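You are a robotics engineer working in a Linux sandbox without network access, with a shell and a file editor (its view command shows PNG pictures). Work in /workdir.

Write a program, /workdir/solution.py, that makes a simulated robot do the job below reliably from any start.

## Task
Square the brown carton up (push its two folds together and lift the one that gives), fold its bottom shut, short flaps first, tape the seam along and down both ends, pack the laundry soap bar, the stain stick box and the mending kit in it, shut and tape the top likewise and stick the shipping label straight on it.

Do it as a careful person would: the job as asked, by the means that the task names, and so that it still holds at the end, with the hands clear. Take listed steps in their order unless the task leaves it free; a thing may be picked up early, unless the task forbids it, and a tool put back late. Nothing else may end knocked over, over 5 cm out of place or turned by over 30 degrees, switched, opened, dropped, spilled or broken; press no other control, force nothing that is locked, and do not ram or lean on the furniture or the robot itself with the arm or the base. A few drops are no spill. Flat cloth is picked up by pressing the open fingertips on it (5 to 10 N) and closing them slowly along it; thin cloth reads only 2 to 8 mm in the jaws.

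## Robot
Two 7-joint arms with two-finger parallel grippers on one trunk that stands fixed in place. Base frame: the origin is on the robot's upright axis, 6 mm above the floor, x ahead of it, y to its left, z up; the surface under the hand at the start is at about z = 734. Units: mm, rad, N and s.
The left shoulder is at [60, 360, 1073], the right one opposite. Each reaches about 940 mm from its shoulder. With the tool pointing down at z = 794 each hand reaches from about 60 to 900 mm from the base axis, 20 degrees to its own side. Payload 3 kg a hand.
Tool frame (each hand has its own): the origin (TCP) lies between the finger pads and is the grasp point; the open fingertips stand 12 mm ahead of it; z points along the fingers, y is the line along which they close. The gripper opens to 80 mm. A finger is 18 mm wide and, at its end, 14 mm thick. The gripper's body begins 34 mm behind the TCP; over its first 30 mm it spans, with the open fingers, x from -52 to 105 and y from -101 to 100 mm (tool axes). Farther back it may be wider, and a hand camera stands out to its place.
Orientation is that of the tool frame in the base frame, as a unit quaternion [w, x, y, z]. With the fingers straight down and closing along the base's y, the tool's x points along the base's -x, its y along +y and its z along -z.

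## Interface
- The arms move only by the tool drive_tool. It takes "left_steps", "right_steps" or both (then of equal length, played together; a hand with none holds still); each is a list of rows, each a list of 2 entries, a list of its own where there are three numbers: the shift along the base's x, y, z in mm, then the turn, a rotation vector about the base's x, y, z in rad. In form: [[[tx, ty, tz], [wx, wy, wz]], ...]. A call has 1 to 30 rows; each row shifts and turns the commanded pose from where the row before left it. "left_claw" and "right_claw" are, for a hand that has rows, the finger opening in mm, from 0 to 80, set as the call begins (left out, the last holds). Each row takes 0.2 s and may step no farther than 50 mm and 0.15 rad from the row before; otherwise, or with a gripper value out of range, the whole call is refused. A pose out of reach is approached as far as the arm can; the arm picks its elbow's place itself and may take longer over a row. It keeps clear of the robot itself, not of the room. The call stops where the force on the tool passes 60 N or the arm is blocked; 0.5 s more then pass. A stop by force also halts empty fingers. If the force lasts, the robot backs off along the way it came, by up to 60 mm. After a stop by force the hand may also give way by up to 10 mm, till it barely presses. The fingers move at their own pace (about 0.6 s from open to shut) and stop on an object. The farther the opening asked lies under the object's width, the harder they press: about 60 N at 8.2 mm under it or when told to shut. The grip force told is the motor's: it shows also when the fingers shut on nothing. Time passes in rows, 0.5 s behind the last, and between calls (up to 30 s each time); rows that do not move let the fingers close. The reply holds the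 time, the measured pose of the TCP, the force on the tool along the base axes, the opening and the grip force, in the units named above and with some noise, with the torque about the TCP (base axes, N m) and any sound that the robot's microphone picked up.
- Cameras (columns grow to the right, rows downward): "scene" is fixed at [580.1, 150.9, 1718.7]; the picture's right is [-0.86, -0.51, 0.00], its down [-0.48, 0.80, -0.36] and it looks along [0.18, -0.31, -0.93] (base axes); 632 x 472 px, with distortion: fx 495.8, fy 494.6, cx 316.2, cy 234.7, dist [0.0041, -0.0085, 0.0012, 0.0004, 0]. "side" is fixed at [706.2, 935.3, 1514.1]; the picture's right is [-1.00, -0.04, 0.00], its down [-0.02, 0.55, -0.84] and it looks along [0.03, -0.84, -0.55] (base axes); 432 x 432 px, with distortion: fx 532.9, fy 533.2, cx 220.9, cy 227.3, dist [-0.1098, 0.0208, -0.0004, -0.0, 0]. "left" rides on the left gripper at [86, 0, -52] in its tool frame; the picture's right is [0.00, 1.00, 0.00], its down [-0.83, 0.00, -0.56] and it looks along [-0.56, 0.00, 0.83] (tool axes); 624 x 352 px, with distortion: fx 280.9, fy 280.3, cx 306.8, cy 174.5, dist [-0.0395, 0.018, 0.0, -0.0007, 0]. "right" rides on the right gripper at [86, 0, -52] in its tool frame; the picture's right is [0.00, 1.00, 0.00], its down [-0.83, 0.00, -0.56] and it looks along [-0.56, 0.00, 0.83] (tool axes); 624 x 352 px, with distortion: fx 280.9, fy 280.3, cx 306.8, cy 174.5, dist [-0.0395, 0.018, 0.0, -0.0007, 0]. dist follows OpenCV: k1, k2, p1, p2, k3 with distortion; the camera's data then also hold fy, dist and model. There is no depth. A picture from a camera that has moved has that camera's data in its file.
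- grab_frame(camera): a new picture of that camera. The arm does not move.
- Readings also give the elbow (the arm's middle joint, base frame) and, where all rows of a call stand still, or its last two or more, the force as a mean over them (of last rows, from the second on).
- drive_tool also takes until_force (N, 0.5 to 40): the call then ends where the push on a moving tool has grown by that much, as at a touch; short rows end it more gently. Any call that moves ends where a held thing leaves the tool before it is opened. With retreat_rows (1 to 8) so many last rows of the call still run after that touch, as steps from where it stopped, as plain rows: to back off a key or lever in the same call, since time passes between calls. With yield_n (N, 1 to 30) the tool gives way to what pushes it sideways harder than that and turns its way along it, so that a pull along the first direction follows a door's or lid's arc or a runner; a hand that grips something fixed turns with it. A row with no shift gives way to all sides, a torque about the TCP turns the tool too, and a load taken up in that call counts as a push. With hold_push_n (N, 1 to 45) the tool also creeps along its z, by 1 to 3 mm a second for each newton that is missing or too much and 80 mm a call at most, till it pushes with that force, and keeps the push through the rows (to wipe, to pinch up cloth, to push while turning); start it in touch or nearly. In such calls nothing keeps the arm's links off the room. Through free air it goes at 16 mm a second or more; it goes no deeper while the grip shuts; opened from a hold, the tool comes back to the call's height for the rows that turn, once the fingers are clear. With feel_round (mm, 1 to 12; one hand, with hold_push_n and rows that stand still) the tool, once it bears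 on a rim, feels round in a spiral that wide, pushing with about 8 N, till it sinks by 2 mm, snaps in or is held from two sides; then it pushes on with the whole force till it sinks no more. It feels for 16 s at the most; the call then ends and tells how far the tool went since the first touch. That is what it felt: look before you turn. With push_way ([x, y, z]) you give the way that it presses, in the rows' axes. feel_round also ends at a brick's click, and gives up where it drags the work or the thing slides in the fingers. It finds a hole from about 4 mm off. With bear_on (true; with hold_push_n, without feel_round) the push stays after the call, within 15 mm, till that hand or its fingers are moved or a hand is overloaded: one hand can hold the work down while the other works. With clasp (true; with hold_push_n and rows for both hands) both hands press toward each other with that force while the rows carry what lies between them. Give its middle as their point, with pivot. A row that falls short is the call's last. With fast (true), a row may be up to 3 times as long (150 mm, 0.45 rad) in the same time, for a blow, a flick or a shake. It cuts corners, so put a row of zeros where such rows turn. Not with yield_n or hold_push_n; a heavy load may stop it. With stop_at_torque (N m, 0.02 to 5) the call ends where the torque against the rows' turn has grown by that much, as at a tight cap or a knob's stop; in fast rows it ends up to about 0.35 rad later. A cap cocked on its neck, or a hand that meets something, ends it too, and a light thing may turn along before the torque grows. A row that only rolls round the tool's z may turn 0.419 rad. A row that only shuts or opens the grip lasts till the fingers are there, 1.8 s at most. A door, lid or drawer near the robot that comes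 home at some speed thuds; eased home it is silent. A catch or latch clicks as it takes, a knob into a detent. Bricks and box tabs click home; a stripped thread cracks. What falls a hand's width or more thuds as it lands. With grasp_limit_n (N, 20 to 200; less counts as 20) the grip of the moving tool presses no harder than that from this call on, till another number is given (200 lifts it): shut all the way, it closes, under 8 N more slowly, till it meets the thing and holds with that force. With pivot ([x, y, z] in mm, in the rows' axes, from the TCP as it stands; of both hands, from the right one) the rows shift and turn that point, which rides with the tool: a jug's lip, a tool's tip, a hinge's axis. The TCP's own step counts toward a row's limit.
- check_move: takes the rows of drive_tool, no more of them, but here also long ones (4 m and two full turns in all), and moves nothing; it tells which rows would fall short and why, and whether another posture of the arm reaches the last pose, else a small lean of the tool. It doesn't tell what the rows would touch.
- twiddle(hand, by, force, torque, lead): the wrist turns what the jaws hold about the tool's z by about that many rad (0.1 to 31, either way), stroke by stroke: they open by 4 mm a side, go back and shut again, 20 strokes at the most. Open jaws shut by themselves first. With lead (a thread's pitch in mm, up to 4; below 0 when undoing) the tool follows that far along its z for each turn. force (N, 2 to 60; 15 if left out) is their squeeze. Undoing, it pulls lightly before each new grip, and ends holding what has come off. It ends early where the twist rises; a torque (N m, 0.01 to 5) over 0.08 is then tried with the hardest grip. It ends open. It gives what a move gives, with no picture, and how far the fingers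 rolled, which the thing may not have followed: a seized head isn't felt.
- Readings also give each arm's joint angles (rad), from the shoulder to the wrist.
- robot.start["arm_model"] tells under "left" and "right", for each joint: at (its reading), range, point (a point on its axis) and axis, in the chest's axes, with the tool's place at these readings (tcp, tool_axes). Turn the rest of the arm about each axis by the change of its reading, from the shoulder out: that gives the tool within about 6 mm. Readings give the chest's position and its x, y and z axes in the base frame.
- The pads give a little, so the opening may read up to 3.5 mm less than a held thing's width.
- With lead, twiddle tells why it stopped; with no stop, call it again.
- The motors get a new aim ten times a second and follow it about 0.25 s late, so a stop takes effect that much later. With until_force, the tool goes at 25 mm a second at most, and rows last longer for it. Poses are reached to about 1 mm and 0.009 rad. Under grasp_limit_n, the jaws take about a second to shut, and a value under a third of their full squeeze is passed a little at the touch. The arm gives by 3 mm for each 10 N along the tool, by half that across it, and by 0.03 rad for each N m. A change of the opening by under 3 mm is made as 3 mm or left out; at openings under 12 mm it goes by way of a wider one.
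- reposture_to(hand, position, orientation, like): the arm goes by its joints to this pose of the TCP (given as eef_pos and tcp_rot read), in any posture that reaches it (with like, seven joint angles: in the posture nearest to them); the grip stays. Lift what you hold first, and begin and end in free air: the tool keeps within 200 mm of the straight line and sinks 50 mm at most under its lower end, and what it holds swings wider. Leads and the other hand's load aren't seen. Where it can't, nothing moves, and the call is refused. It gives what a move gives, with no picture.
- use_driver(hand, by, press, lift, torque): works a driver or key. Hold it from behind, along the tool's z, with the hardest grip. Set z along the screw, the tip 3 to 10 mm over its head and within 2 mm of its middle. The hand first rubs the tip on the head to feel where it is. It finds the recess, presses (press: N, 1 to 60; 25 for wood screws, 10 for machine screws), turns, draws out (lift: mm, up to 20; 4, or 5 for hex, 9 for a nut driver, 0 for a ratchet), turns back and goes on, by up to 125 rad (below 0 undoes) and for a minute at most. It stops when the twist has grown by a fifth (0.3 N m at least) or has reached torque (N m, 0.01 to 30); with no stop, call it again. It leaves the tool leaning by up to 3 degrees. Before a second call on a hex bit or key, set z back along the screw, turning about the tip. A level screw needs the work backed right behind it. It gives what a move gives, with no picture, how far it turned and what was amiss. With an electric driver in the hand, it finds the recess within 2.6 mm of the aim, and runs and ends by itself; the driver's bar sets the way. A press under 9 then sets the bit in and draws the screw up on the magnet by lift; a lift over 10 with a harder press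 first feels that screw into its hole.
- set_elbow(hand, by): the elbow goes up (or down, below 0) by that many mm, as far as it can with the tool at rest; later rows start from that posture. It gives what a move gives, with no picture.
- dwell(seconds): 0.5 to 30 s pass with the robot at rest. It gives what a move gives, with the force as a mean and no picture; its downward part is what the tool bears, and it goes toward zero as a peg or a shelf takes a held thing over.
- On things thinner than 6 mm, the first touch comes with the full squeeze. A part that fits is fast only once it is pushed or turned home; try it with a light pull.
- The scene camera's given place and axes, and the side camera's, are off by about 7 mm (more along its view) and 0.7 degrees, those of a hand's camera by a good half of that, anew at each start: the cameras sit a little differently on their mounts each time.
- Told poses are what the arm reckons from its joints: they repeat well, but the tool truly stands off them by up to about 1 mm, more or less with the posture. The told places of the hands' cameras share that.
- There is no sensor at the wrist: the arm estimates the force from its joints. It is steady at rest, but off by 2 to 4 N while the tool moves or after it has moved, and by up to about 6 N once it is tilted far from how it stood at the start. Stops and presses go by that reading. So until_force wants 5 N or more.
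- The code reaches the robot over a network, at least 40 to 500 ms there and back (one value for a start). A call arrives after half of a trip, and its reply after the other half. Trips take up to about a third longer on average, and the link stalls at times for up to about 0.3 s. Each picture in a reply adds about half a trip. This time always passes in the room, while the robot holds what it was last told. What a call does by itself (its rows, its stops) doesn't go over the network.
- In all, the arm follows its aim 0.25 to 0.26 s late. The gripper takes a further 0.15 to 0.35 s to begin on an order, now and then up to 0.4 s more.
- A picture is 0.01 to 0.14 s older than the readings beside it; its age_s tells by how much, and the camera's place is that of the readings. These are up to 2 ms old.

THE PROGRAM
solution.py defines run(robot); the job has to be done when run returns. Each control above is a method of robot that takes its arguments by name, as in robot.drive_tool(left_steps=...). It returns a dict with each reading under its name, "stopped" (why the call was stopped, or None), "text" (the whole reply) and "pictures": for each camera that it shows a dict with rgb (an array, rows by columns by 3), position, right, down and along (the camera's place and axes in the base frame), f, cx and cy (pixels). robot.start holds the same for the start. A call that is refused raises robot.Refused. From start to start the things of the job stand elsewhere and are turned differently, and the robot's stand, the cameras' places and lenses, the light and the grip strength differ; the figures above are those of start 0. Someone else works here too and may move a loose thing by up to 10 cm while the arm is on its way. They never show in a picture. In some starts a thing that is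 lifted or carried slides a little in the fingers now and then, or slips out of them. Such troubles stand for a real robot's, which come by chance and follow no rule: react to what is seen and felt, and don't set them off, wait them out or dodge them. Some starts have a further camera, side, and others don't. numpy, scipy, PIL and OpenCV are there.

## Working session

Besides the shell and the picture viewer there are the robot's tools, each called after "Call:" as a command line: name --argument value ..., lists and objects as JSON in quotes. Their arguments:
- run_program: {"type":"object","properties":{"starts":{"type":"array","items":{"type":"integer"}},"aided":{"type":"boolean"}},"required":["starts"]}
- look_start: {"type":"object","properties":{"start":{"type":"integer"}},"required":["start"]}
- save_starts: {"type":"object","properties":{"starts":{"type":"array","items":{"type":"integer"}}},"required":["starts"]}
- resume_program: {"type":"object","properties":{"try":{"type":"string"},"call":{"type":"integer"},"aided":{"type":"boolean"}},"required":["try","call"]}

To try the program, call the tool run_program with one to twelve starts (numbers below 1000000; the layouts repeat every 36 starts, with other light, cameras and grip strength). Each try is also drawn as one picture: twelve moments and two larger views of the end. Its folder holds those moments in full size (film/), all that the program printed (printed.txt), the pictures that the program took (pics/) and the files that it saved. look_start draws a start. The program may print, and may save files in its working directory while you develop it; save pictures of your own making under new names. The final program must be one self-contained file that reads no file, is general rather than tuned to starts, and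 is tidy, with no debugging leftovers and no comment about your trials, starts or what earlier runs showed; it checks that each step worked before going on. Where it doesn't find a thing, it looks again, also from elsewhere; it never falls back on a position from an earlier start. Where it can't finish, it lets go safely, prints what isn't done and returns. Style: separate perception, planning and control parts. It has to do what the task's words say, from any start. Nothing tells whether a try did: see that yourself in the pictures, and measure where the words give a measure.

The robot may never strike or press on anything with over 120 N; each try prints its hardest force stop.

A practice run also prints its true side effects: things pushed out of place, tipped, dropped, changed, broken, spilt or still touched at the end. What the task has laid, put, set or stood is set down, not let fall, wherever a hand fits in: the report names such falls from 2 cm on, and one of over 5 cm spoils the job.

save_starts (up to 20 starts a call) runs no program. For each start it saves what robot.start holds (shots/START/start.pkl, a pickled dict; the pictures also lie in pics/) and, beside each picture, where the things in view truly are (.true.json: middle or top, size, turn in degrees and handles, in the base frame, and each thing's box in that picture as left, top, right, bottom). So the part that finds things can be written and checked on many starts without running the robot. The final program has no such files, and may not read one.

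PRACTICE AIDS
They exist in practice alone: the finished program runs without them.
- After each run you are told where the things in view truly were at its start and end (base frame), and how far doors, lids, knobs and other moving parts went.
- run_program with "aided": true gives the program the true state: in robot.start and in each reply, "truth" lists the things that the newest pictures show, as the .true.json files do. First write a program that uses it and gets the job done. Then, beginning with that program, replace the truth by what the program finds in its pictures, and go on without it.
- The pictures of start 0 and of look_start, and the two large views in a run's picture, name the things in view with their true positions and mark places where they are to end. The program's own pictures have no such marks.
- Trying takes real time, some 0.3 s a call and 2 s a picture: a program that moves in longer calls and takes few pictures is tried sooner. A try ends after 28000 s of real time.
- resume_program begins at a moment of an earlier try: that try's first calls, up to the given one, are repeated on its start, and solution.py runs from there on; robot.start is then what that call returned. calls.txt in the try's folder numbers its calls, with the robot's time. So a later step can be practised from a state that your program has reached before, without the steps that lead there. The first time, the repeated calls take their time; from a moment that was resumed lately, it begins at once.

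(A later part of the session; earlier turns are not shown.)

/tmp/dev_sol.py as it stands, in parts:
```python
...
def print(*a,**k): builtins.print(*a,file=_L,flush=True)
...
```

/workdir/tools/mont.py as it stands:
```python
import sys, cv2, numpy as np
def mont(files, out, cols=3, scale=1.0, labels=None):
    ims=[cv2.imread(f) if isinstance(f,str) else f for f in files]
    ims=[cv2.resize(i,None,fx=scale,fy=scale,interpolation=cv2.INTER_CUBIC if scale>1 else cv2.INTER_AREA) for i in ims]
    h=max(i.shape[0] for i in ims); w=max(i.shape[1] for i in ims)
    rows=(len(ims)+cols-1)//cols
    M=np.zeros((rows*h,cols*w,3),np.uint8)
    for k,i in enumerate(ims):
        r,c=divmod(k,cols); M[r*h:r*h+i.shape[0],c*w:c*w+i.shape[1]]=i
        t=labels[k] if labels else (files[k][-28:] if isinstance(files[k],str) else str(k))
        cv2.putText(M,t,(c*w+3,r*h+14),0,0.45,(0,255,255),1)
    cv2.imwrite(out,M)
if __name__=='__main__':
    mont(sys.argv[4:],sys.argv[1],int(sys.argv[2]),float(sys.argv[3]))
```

```bash
cd /workdir; cat runs/141_*/printed.txt | head; ls runs/141_start2111/pics | grep png | tr '\n' ' '; ls runs/141_start2111/film; sed -n 352,440p src/40_job.py; grep -n "def taped" -A32 src/30_control.py | head -60
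```

```text
000_left.png 000_right.png 000_scene.png 000_side.png 004_left.png 005_right.png 009_left.png 010_right.png 014_left.png 015_right.png 041_left.png 045_right.png 050_left.png 051_right.png 054_left.png 074_left.png 075_right.png 087_left.png 088_right.png 092_left.png 107_left.png 108_right.png 121_left.png 122_right.png 134_left.png 135_right.png 147_left.png 148_right.png 160_right.png 207_left.png 208_right.png 212_right.png 215_right.png 236_left.png 237_right.png 248_left.png 249_right.png 253_left.png 274_left.png 299_left.png 313_left.png 316_left.png 320_left.png 329_left.png 344_left.png 357_left.png 360_left.png 363_left.png 367_left.png 385_left.png 417_left.png 434_left.png 445_left.png 446_right.png 457_left.png 458_right.png 469_left.png 470_right.png 482_right.png 524_left.png 525_right.png 529_right.png 533_right.png 536_left.png 545_right.png 551_right.png 564_left.png 565_right.png 584_left.png 585_right.png 00_0s.png
01_47s.png
02_84s.png
03_148s.png
04_247s.png
05_341s.png
06_473s.png
07_654s.png
08_901s.png
09_1060s.png
10_1245s.png
11_1390s.png
    def tape(self, height):
        place = self.scene.poses[GUN]
        for _ in range(8):
            self.hold_flaps_shut(height)
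            try:
                hold = self.grip_gun()
                with contextlib.suppress(Failure), self.arms.carrying():
                    self.run_tape(height, hold)
                laid = self.put_gun(place if height == OPEN_HEIGHT else self.gun_home, hold)
            finally:
                self.arms.shift(["left"], 90 * Z, step=15)
                self.scene.set_carton(self.carton, (2 * HALF_LONG, 2 * HALF_WIDE, height + 60))
            if not laid:
                self.eyes.seek(GUN)
                self.free_gun()
            if self.eyes.taped(height):
                return
        raise Failure("the tape does not cover the seam and both ends")

    def return_gun(self):
        for _ in range(7):
            if rows_between(self.scene.poses[GUN], self.gun_home, 20, .2) < 1:
                return
            self.move_gun(self.gun_home)
        raise Failure("the tape gun is not back in its place")

    def hold_flaps_shut(self, height):
        arms, top = self.arms, self.carton + Z * height
        arms.travel(Stroke("left", [top @ straddling(0), top @ steadying("left", 0)]), above=95)
        arms.swing_elbow("left")
        arms.go("left", top @ straddling(10), step=10)
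        arms.go("left", top @ straddling(-12), step=4, rest=2)
        self.scene.set_carton(self.carton, (2 * HALF_LONG, 2 * HALF_WIDE, height))

    def run_tape(self, height, hold):
        """Rolls the gun up the far end, along the seam and down the near end, feeling for each face, and cuts.

        Pressing on an end turns the handle between weak fingers, so the hand twists ahead till the tape is heard to
        take or the roller is felt to bear.
        """
        arms, top, gap = self.arms, self.carton + Z * height, self.arms.gap("right")

        def roll(stations, lift=0., twist=0., step=4):
            way = [top @ (gun_at(*station) + lift * Z) @ twisted(hold, twist) for station in stations]
            arms.go("right", *way, step=step, twist=.05, rest=2)
            return arms.force("right") @ top.R

        def check_running():
            if "rip" not in (sounds := arms.sounds()) or "snap" in sounds:
                raise Failure("the tape did not run along the seam")

        def roll_on_end(stations, sense, free, lift=0.):
            enough = 5 if "rip" in arms.sounds() else 7.5
            for twist in TAPE_TWISTS:
                if sense * (free - roll(stations[:1], lift, sense * twist))[0] > enough or "rip" in arms.sounds():
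                    return roll(stations, lift, sense * min(1.4 * twist + .5, twist + 5))
            raise Failure("the tape does not take")

        arms.shift(["right"], 90 * Z, step=20)
        arms.swing_elbow("right")
        arms.travel(self.planner.tape_stroke(self.carton, height, hold), without=[GUN], twist=.11, open_jaws=False)
        arms.swing_elbow("right")
        free = roll(TAPE_APPROACH, step=25)
        arms.sounds()
        roll_on_end(TAPE_UP, -1, free)
        free, lift = roll(TAPE_OVER), 0
        for station in TAPE_ON:
            lift += np.clip((roll([station], lift) - free)[2] - 11, -12, 12) / 2.6
        check_running()
        arms.go("left", top @ straddling(15), top @ (straddling(40) + 80 * Y), top @ steadying("left", 25), step=20)
        arms.swing_elbow("left")
        arms.go("left", top @ steadying("left", -9), step=5, rest=2)
        arms.swing_elbow("right")
        roll(TAPE_ALONG, lift, step=9)
        check_running()
        free = roll(TAPE_ROUND[:2], lift)
        arms.sounds()
        roll(TAPE_ROUND[2:], lift)
        roll_on_end(TAPE_DOWN, 1, free, lift)
        twist = min(np.degrees((arms.gap("right") - gap) / 20), 12)
        for station in TAPE_CUT:
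            roll([station], lift, twist)
            if "snap" in arms.sounds():
                break
        roll(TAPE_LEAVE[:1], lift)
        roll(TAPE_LEAVE[1:], step=25)

    # Packing

450:    def taped(self, height):
451-        """Whether tape shows all along the seam and down both ends."""
452-        views = self.measure_standing(height)[1]
453-        carton = self.scene.poses[CARTON]
454-        for end in (-1, 1):
455-            azimuths = np.degrees(carton.yaw) + 90 * (1 + end) - end * vec(0, 20, 40)
456-            views += self.look(carton(end * HALF_LONG, 0, height - 25), {"right": azimuths}, 56, 210)
457-        return min(tape_cover(views, carton, height)) > .8
```

View /workdir/runs/141_start2113/film.png

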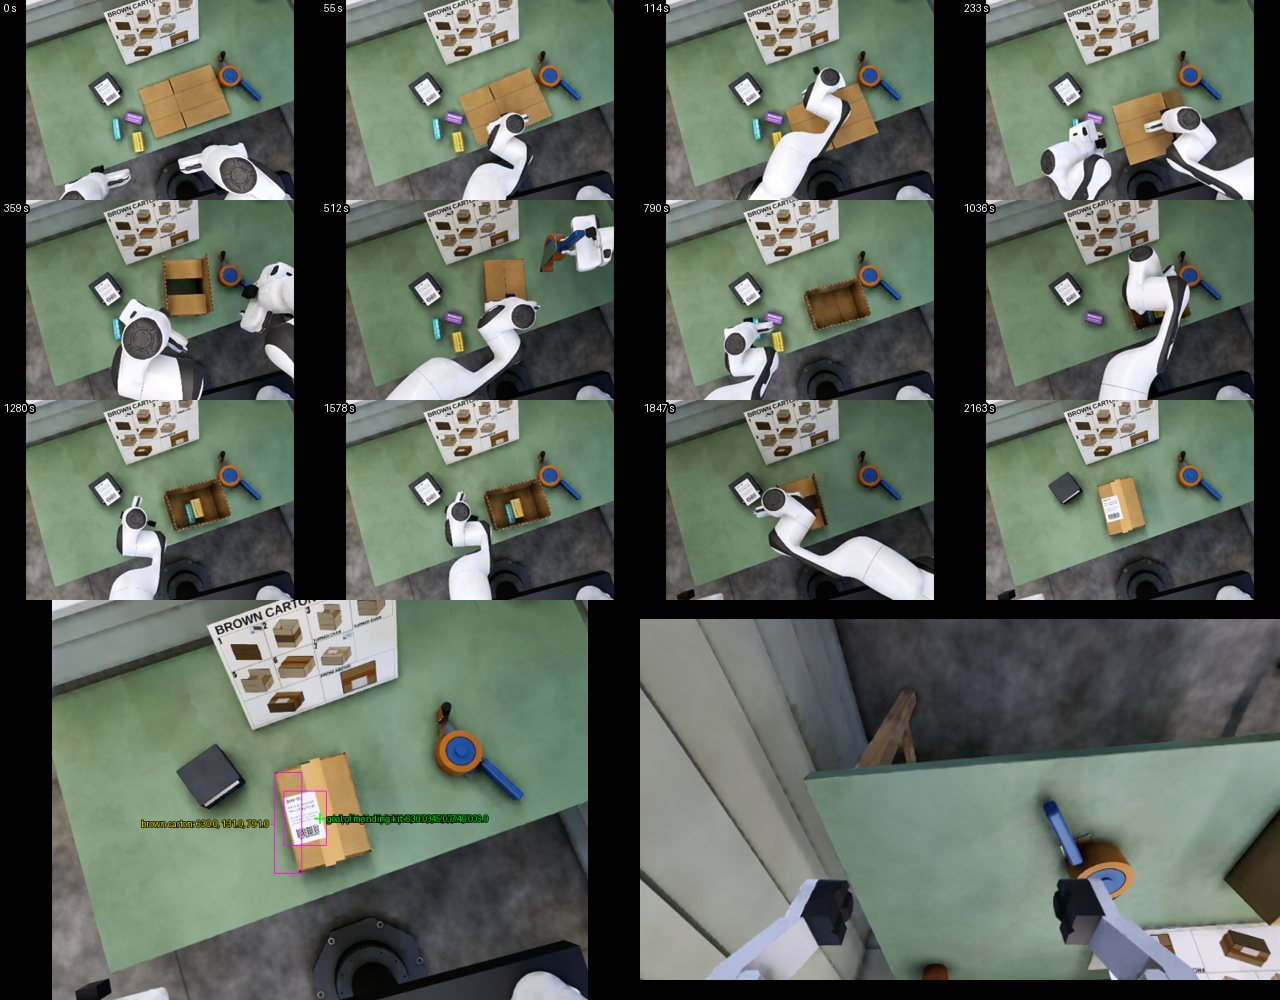

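```bash
cd /workdir && cat > tools/tv.py <<'EOF'
import sys,glob,os,re,cv2,numpy as np
rows=[]
for r in sorted(glob.glob(f'runs/{sys.argv[1]}*')):
    fs=sorted((int(f.split('_')[0]),f.split('_')[1][0],f) for f in os.listdir(r+'/pics') if f.endswith('.png') and not f.startswith('000'))
    hits=[i for i in range(1,len(fs)-4) if [f[1] for f in fs[i:i+5]]==list('lrrrl') and fs[i+1][0]==fs[i][0]+1 and fs[i+3][0]-fs[i][0]<16]
    print(r[-4:],[fs[i][0] for i in hits],end='; ')
    ims=[]
    # last check before turn-over and the last one
    first=[i for i in hits if fs[i][0]<fs[hits[-1]][0]-150]
    for i in ((first or hits)[-1],hits[-1]):
        for k in (2,3):
            im=cv2.imread(f'{r}/pics/{fs[i+k][2]}')[20:300,160:460]; ims.append(cv2.resize(im,(160,150),interpolation=cv2.INTER_AREA))
    row=np.hstack(ims); cv2.putText(row,r[-4:],(3,14),0,.5,(0,0,255),2); rows.append(row)
if len(rows)%2: rows.append(0*rows[0])
h=len(rows)//2
cv2.imwrite('/tmp/tv.png',np.hstack([np.vstack(rows[:h]),np.vstack(rows[h:])]))
EOF
./py tools/tv.py 141_
```

```text
2111 [207, 524]; 2112 [181, 556]; 2113 [265, 1056]; 2114 [181, 522]; 2115 [207, 685]; 2116 [197, 501]; 2117 [202, 546]; 2118 [200, 716]; 2119 [202, 679]; 2120 [121, 182, 613]; 2121 [201, 558]; 2122 [205, 592]; 
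```

View /tmp/tv.png

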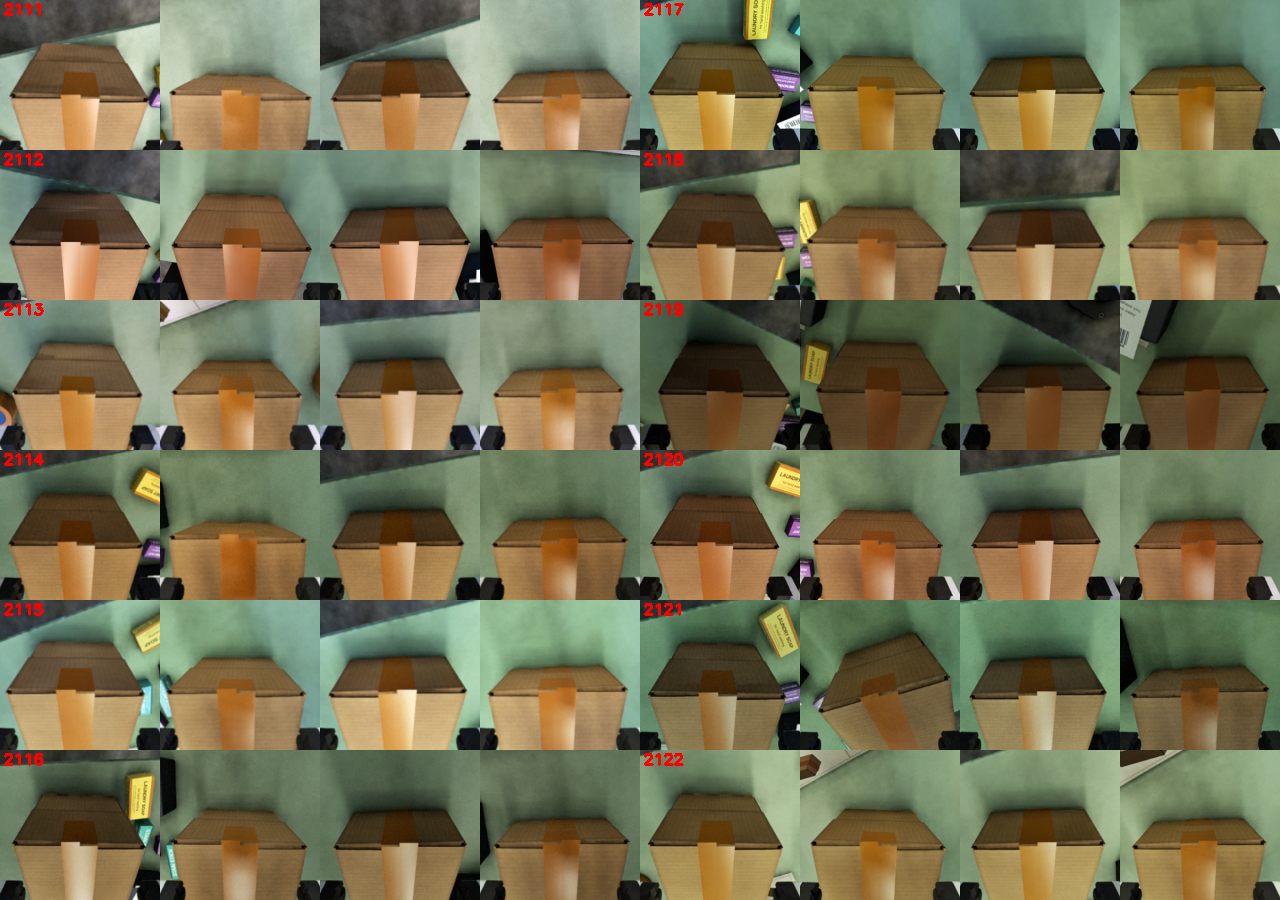

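```bash
cd /workdir && ./py - <<'EOF'
import glob,cv2,numpy as np
ims=[]
for r in sorted(glob.glob('runs/141_*')):
    im=cv2.imread(sorted(glob.glob(r+'/film/11_*'))[0]); im=cv2.resize(im,(340,255),interpolation=cv2.INTER_AREA); cv2.putText(im,r[-4:],(3,14),0,.5,(0,0,255),2); ims.append(im)
cv2.imwrite('/tmp/e.png',np.vstack([np.hstack(ims[i:i+4]) for i in (0,4,8)]))
EOF
ls runs/141_start2113/pics | grep png | tr '\n' ' ' | sed 's/_left.png/l/g;s/_right.png/r/g'; sed -n 441,536p src/40_job.py
```

```text
000l 000r 000_scene.png 000_side.png 003l 004r 008l 009r 013l 014r 039l 042r 053l 058r 070l 073r 078l 079r 082l 1003l 1004r 1014r 103l 104r 1056l 1057r 1060r 1064r 1067l 1077r 1083r 1096l 1097r 1115l 1116r 115l 116r 121l 133l 134r 146l 147r 159l 160r 172l 173r 184r 195r 198r 201r 205l 206r 209r 212r 222r 265l 266r 269r 272r 291l 292r 304l 305r 308l 423l 461l 482l 485l 489l 496l 511l 514l 531l 535l 538l 541l 545l 670l 709l 729l 732l 735l 738l 747l 750l 753l 757l 772l 776l 779l 782l 786l 808l 847l 867l 870l 873l 876l 885l 888l 891l 894l 912l 949l 969l 979l 980r 992l 993r     def pack(self):
        """Packs the goods, the kit last; one that cannot be taken where it lies, or twice was not, is shifted."""
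        waiting, misses = list(GOODS), 0
        for _ in range(30):
            for name in waiting:
                self.lay_flat(name)
            names = waiting[:-1] or waiting
            plans = {name: self.planner.good_grip(self.packer, name) for name in names}
            name = next((name for name in names if plans[name]), names[0])
            moving = (misses >= 2 or not plans[name]) and self.planner.dragging_free(self.packer, name)
            if moving or not plans[name]:
                self.drag(name, moving)
                self.eyes.seek(name)
                misses = 0
            elif self.pack_good(name, plans[name], waiting):
                waiting.remove(name)
                del self.scene.poses[name]
                if not waiting:
                    return
                self.gather([name for name in GOODS if name not in waiting])
                misses = 0
            else:
                misses += 1
        raise Failure("not packed: " + ", ".join(waiting))

    def pack_good(self, name, plan, loose):
        """One attempt to bring a good into the carton; tells whether it then lies there."""
        arms, hand, (end, lean, play) = self.arms, self.packer, plan.option
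        arms.travel(plan.strokes[0]._replace(gap=80))
        if self.eyes.update([self.eyes.snap(hand)], *loose):
            return False
        pose, hold = self.scene.poses[name] @ flat(0, 0, 0, end), holding_good(name, lean)
        load = carried(edge_balls(GOODS[name], 0), hold.inverse())
        way = [self.carton @ station for station in stowing(name, len(GOODS) - len(loose), hand)]
        stowed = False
        try:
            with contextlib.suppress(Stopped), arms.carrying():
                if not self.take_good(name, pose, pose @ hold, GOODS[name][1] + play):
                    self.eyes.seek(name)
                    return False
                arms.travel(Stroke(hand, way, GOODS[name][1], load), without=[name], twist=.11, open_jaws=False)
                if self.eyes.hangs_well(hand, name, arms.pose(hand) @ hold.inverse()):
                    stowed = self.stow(name, way)
        finally:
            with arms.carrying():
                if arms.holds(hand):
                    arms.set_down(Stroke(hand, [pose @ hold], GOODS[name][1] + play, load), name)
        self.look_inside()
        if len(seen_in_carton(name, self.inside, self.carton)) or (stowed and name == SOAP):
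            return True
        try:
            self.eyes.seek(name)
        except Missing:
            if stowed:
                return True
            raise
        return False

    def take_good(self, name, pose, grip, wide):
        """Grips a good, the boxes as lightly as the jaws allow, and lifts it; tells whether it is held."""
        arms, hand, width = self.arms, self.packer, GOODS[name][1]
        for kept in (.75, .75, 0):
            arms.go(hand, grip + 65 * Z, step=20, jaws={hand: wide})
            if name != SOAP:
                arms.open_in_step(hand, wide)
            arms.go(hand, grip + 24 * Z, step=20, rest=2, jaws={hand: wide})
            if arms.go(hand, grip, step=4, until_force=7) or not self.eyes.lies_between_fingers(hand, name, pose):
                break
            if name == SOAP:
                arms.grip_firmly(hand, width)
            else:
                arms.grip_lightly(hand, width)
            least = max(kept * arms.squeeze(hand), .6)
            arms.go(hand, grip + 12 * Z, step=3, rest=5)
            if arms.squeeze(hand) >= least:
                arms.go(hand, grip + 45 * Z, step=10)
                return True
            arms.go(hand, grip + Z, step=4)
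            arms.jaws(hand, wide)
        arms.go(hand, grip + 45 * Z, step=10)
        return False

    def stow(self, name, way):
        """Lets a good go in the carton; tells whether it was held all the way."""
        arms, hand = self.arms, self.packer
        try:
            with arms.carrying():
                arms.go(hand, *way[:-1], step=10, rest=1)
                if arms.go(hand, way[-1], step=3, until_force=7):
                    arms.go(hand, way[-1] + Z * (arms.aim[hand].p - way[-1].p), step=3, twist=.05)
            held = arms.holds(hand)
            arms.jaws(hand, GOODS[name][1] + 7)
            return held
        finally:
            arms.go(hand, *[pose for pose in way[-2:1:-1] if pose.p[2] > arms.aim[hand].p[2]], way[2] + 60 * Z, step=12)
```

View /tmp/e.png

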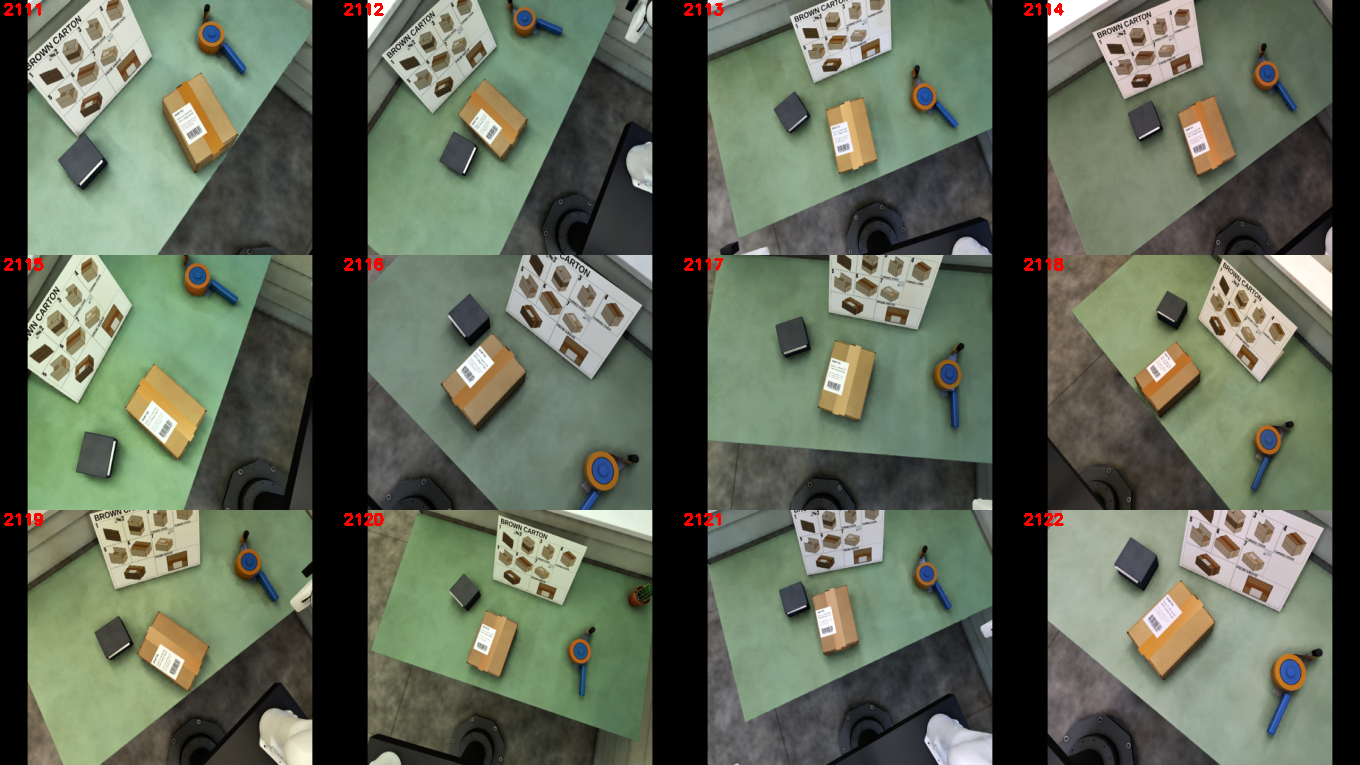

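```bash
cd /workdir && P=runs/141_start2113/pics; ./py tools/mont.py /tmp/m.png 4 0.5 $P/184_right.png $P/195_right.png $P/423_left.png $P/461_left.png $P/482_left.png $P/485_left.png $P/670_left.png $P/709_left.png $P/729_left.png $P/732_left.png $P/738_left.png $P/808_left.png $P/847_left.png $P/870_left.png $P/912_left.png $P/949_left.png; grep -n "def hangs_well" -A14 src/30_control.py
```

```text
390:    def hangs_well(self, hand, name, pose):
391-        seen, fill = close_up(name, pose, self.snap(hand), lifted=True)
392-        return fill < .5 or rows_between(seen, pose, 22, .5) < 1
393-
394-    def seek(self, name):
395-        """Looks for a thing from place after place."""
396-        scene, hand = self.scene, "right" if name in (GUN, CARTON) else "left"
397-        middle = scene.poses[name].p if name in scene.poses else scene.poses[CARTON].p + Y * SIDE[hand] * 300
398-        level = scene.table + (60 if name == GUN else 10)
399-        if self.arms.gap(hand) <= 3:
400-            self.arms.jaws(hand, 20)
401-        for shift, azimuth, pitch, distance in SEARCH:
402-            views = self.look(vec(*middle[:2] + shift, level), {hand: (azimuth, azimuth / 2, 0)}, pitch, distance)
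403-            found = (self._inspect(name, hand, views, level) if name in FALLEN
404-                     else find(name, views, scene.table, scene.in_the_open))
```

View /tmp/m.png

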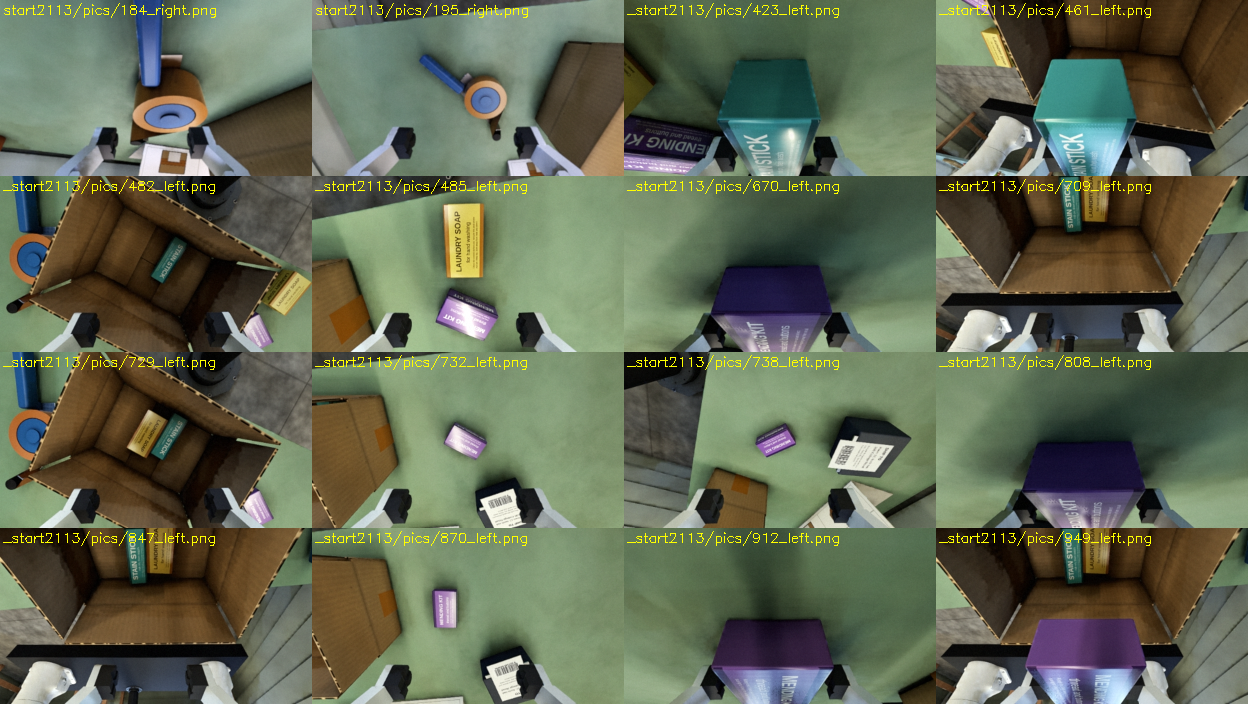

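```bash
cd /workdir && ./py - <<'EOF'
import ast,re,collections
s=open('solution.py').read(); t=ast.parse(s)
words=collections.Counter(re.findall(r'\w+',s))
names=[n.name for n in ast.walk(t) if isinstance(n,(ast.FunctionDef,ast.ClassDef))]
for n in ast.walk(t):
    if isinstance(n,ast.Assign):
        for x in n.targets:
            names+=[y.id for y in ast.walk(x) if isinstance(y,ast.Name)]+[y.attr for y in ast.walk(x) if isinstance(y,ast.Attribute)]
    if isinstance(n,(ast.Import,ast.ImportFrom)): names+=[a.asname or a.name for a in n.names]
    if isinstance(n,ast.FunctionDef):
        used={y.id for y in ast.walk(n) if isinstance(y,ast.Name) and isinstance(y.ctx,ast.Load)}
        st={y.id for y in ast.walk(n) if isinstance(y,ast.Name) and isinstance(y.ctx,ast.Store)}|{a.arg for a in n.args.args+n.args.kwonlyargs}
        if st-used-{'_','self'}: print('unused in',n.name,st-used-{'_','self'})
print([n for n in set(names) if words[n]<2])
EOF
grep -n -i "print(\|trial\|debug\|earlier\|start [0-9]\|TODO\|truth" solution.py | head; sed -n 1,40p solution.py
```

```text
['__matmul__', '__add__', '__call__']
1267:        """A stroke to where the hand's camera sees the target, or None; earlier azimuths are preferred."""
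1362:    def _footprint(self, *poses):
1507:            strokes = [self._footprint(pose),
1558:            return [self._footprint(pose)] + self._short_flap_strokes(pose, SHUT_HEIGHT) + [Stroke(hand, inside, 50)]
1593:            plan = self.choose(ways, lambda way: [self._footprint(*way[1:-1])], obstacles, cost_of)
2852:            print(f"Stopped: {trouble}. Not done: " + "; ".join(name for name, _ in steps[done:]) + ".")
"""Erect a flat carton, tape its bottom, pack three goods, tape its top and label it.

Parts: measures, perception (hand cameras), planning (reach and clearance),
control (arm motion) and the job itself. Units are mm, N, s and rad; angles
in tables of poses are degrees.
"""
import contextlib
import itertools
import re
from collections import namedtuple

import cv2
import numpy as np
from scipy.optimize import least_squares
from scipy.spatial.transform import Rotation

X, Y, Z = np.eye(3)
HANDS = ("left", "right")
SIDE = {"left": 1, "right": -1}
rad = np.radians


class Failure(Exception):
    """A step of the job cannot be done."""


def vec(*values):
    return np.array(values, float)


def unit(v):
    return np.asarray(v, float) / max(np.linalg.norm(v), 1e-9)


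def turn(rotvec):
    return cv2.Rodrigues(np.asarray(rotvec, float))[0]


def rotvec(matrix):
    return Rotation.from_matrix(matrix).as_rotvec()
```

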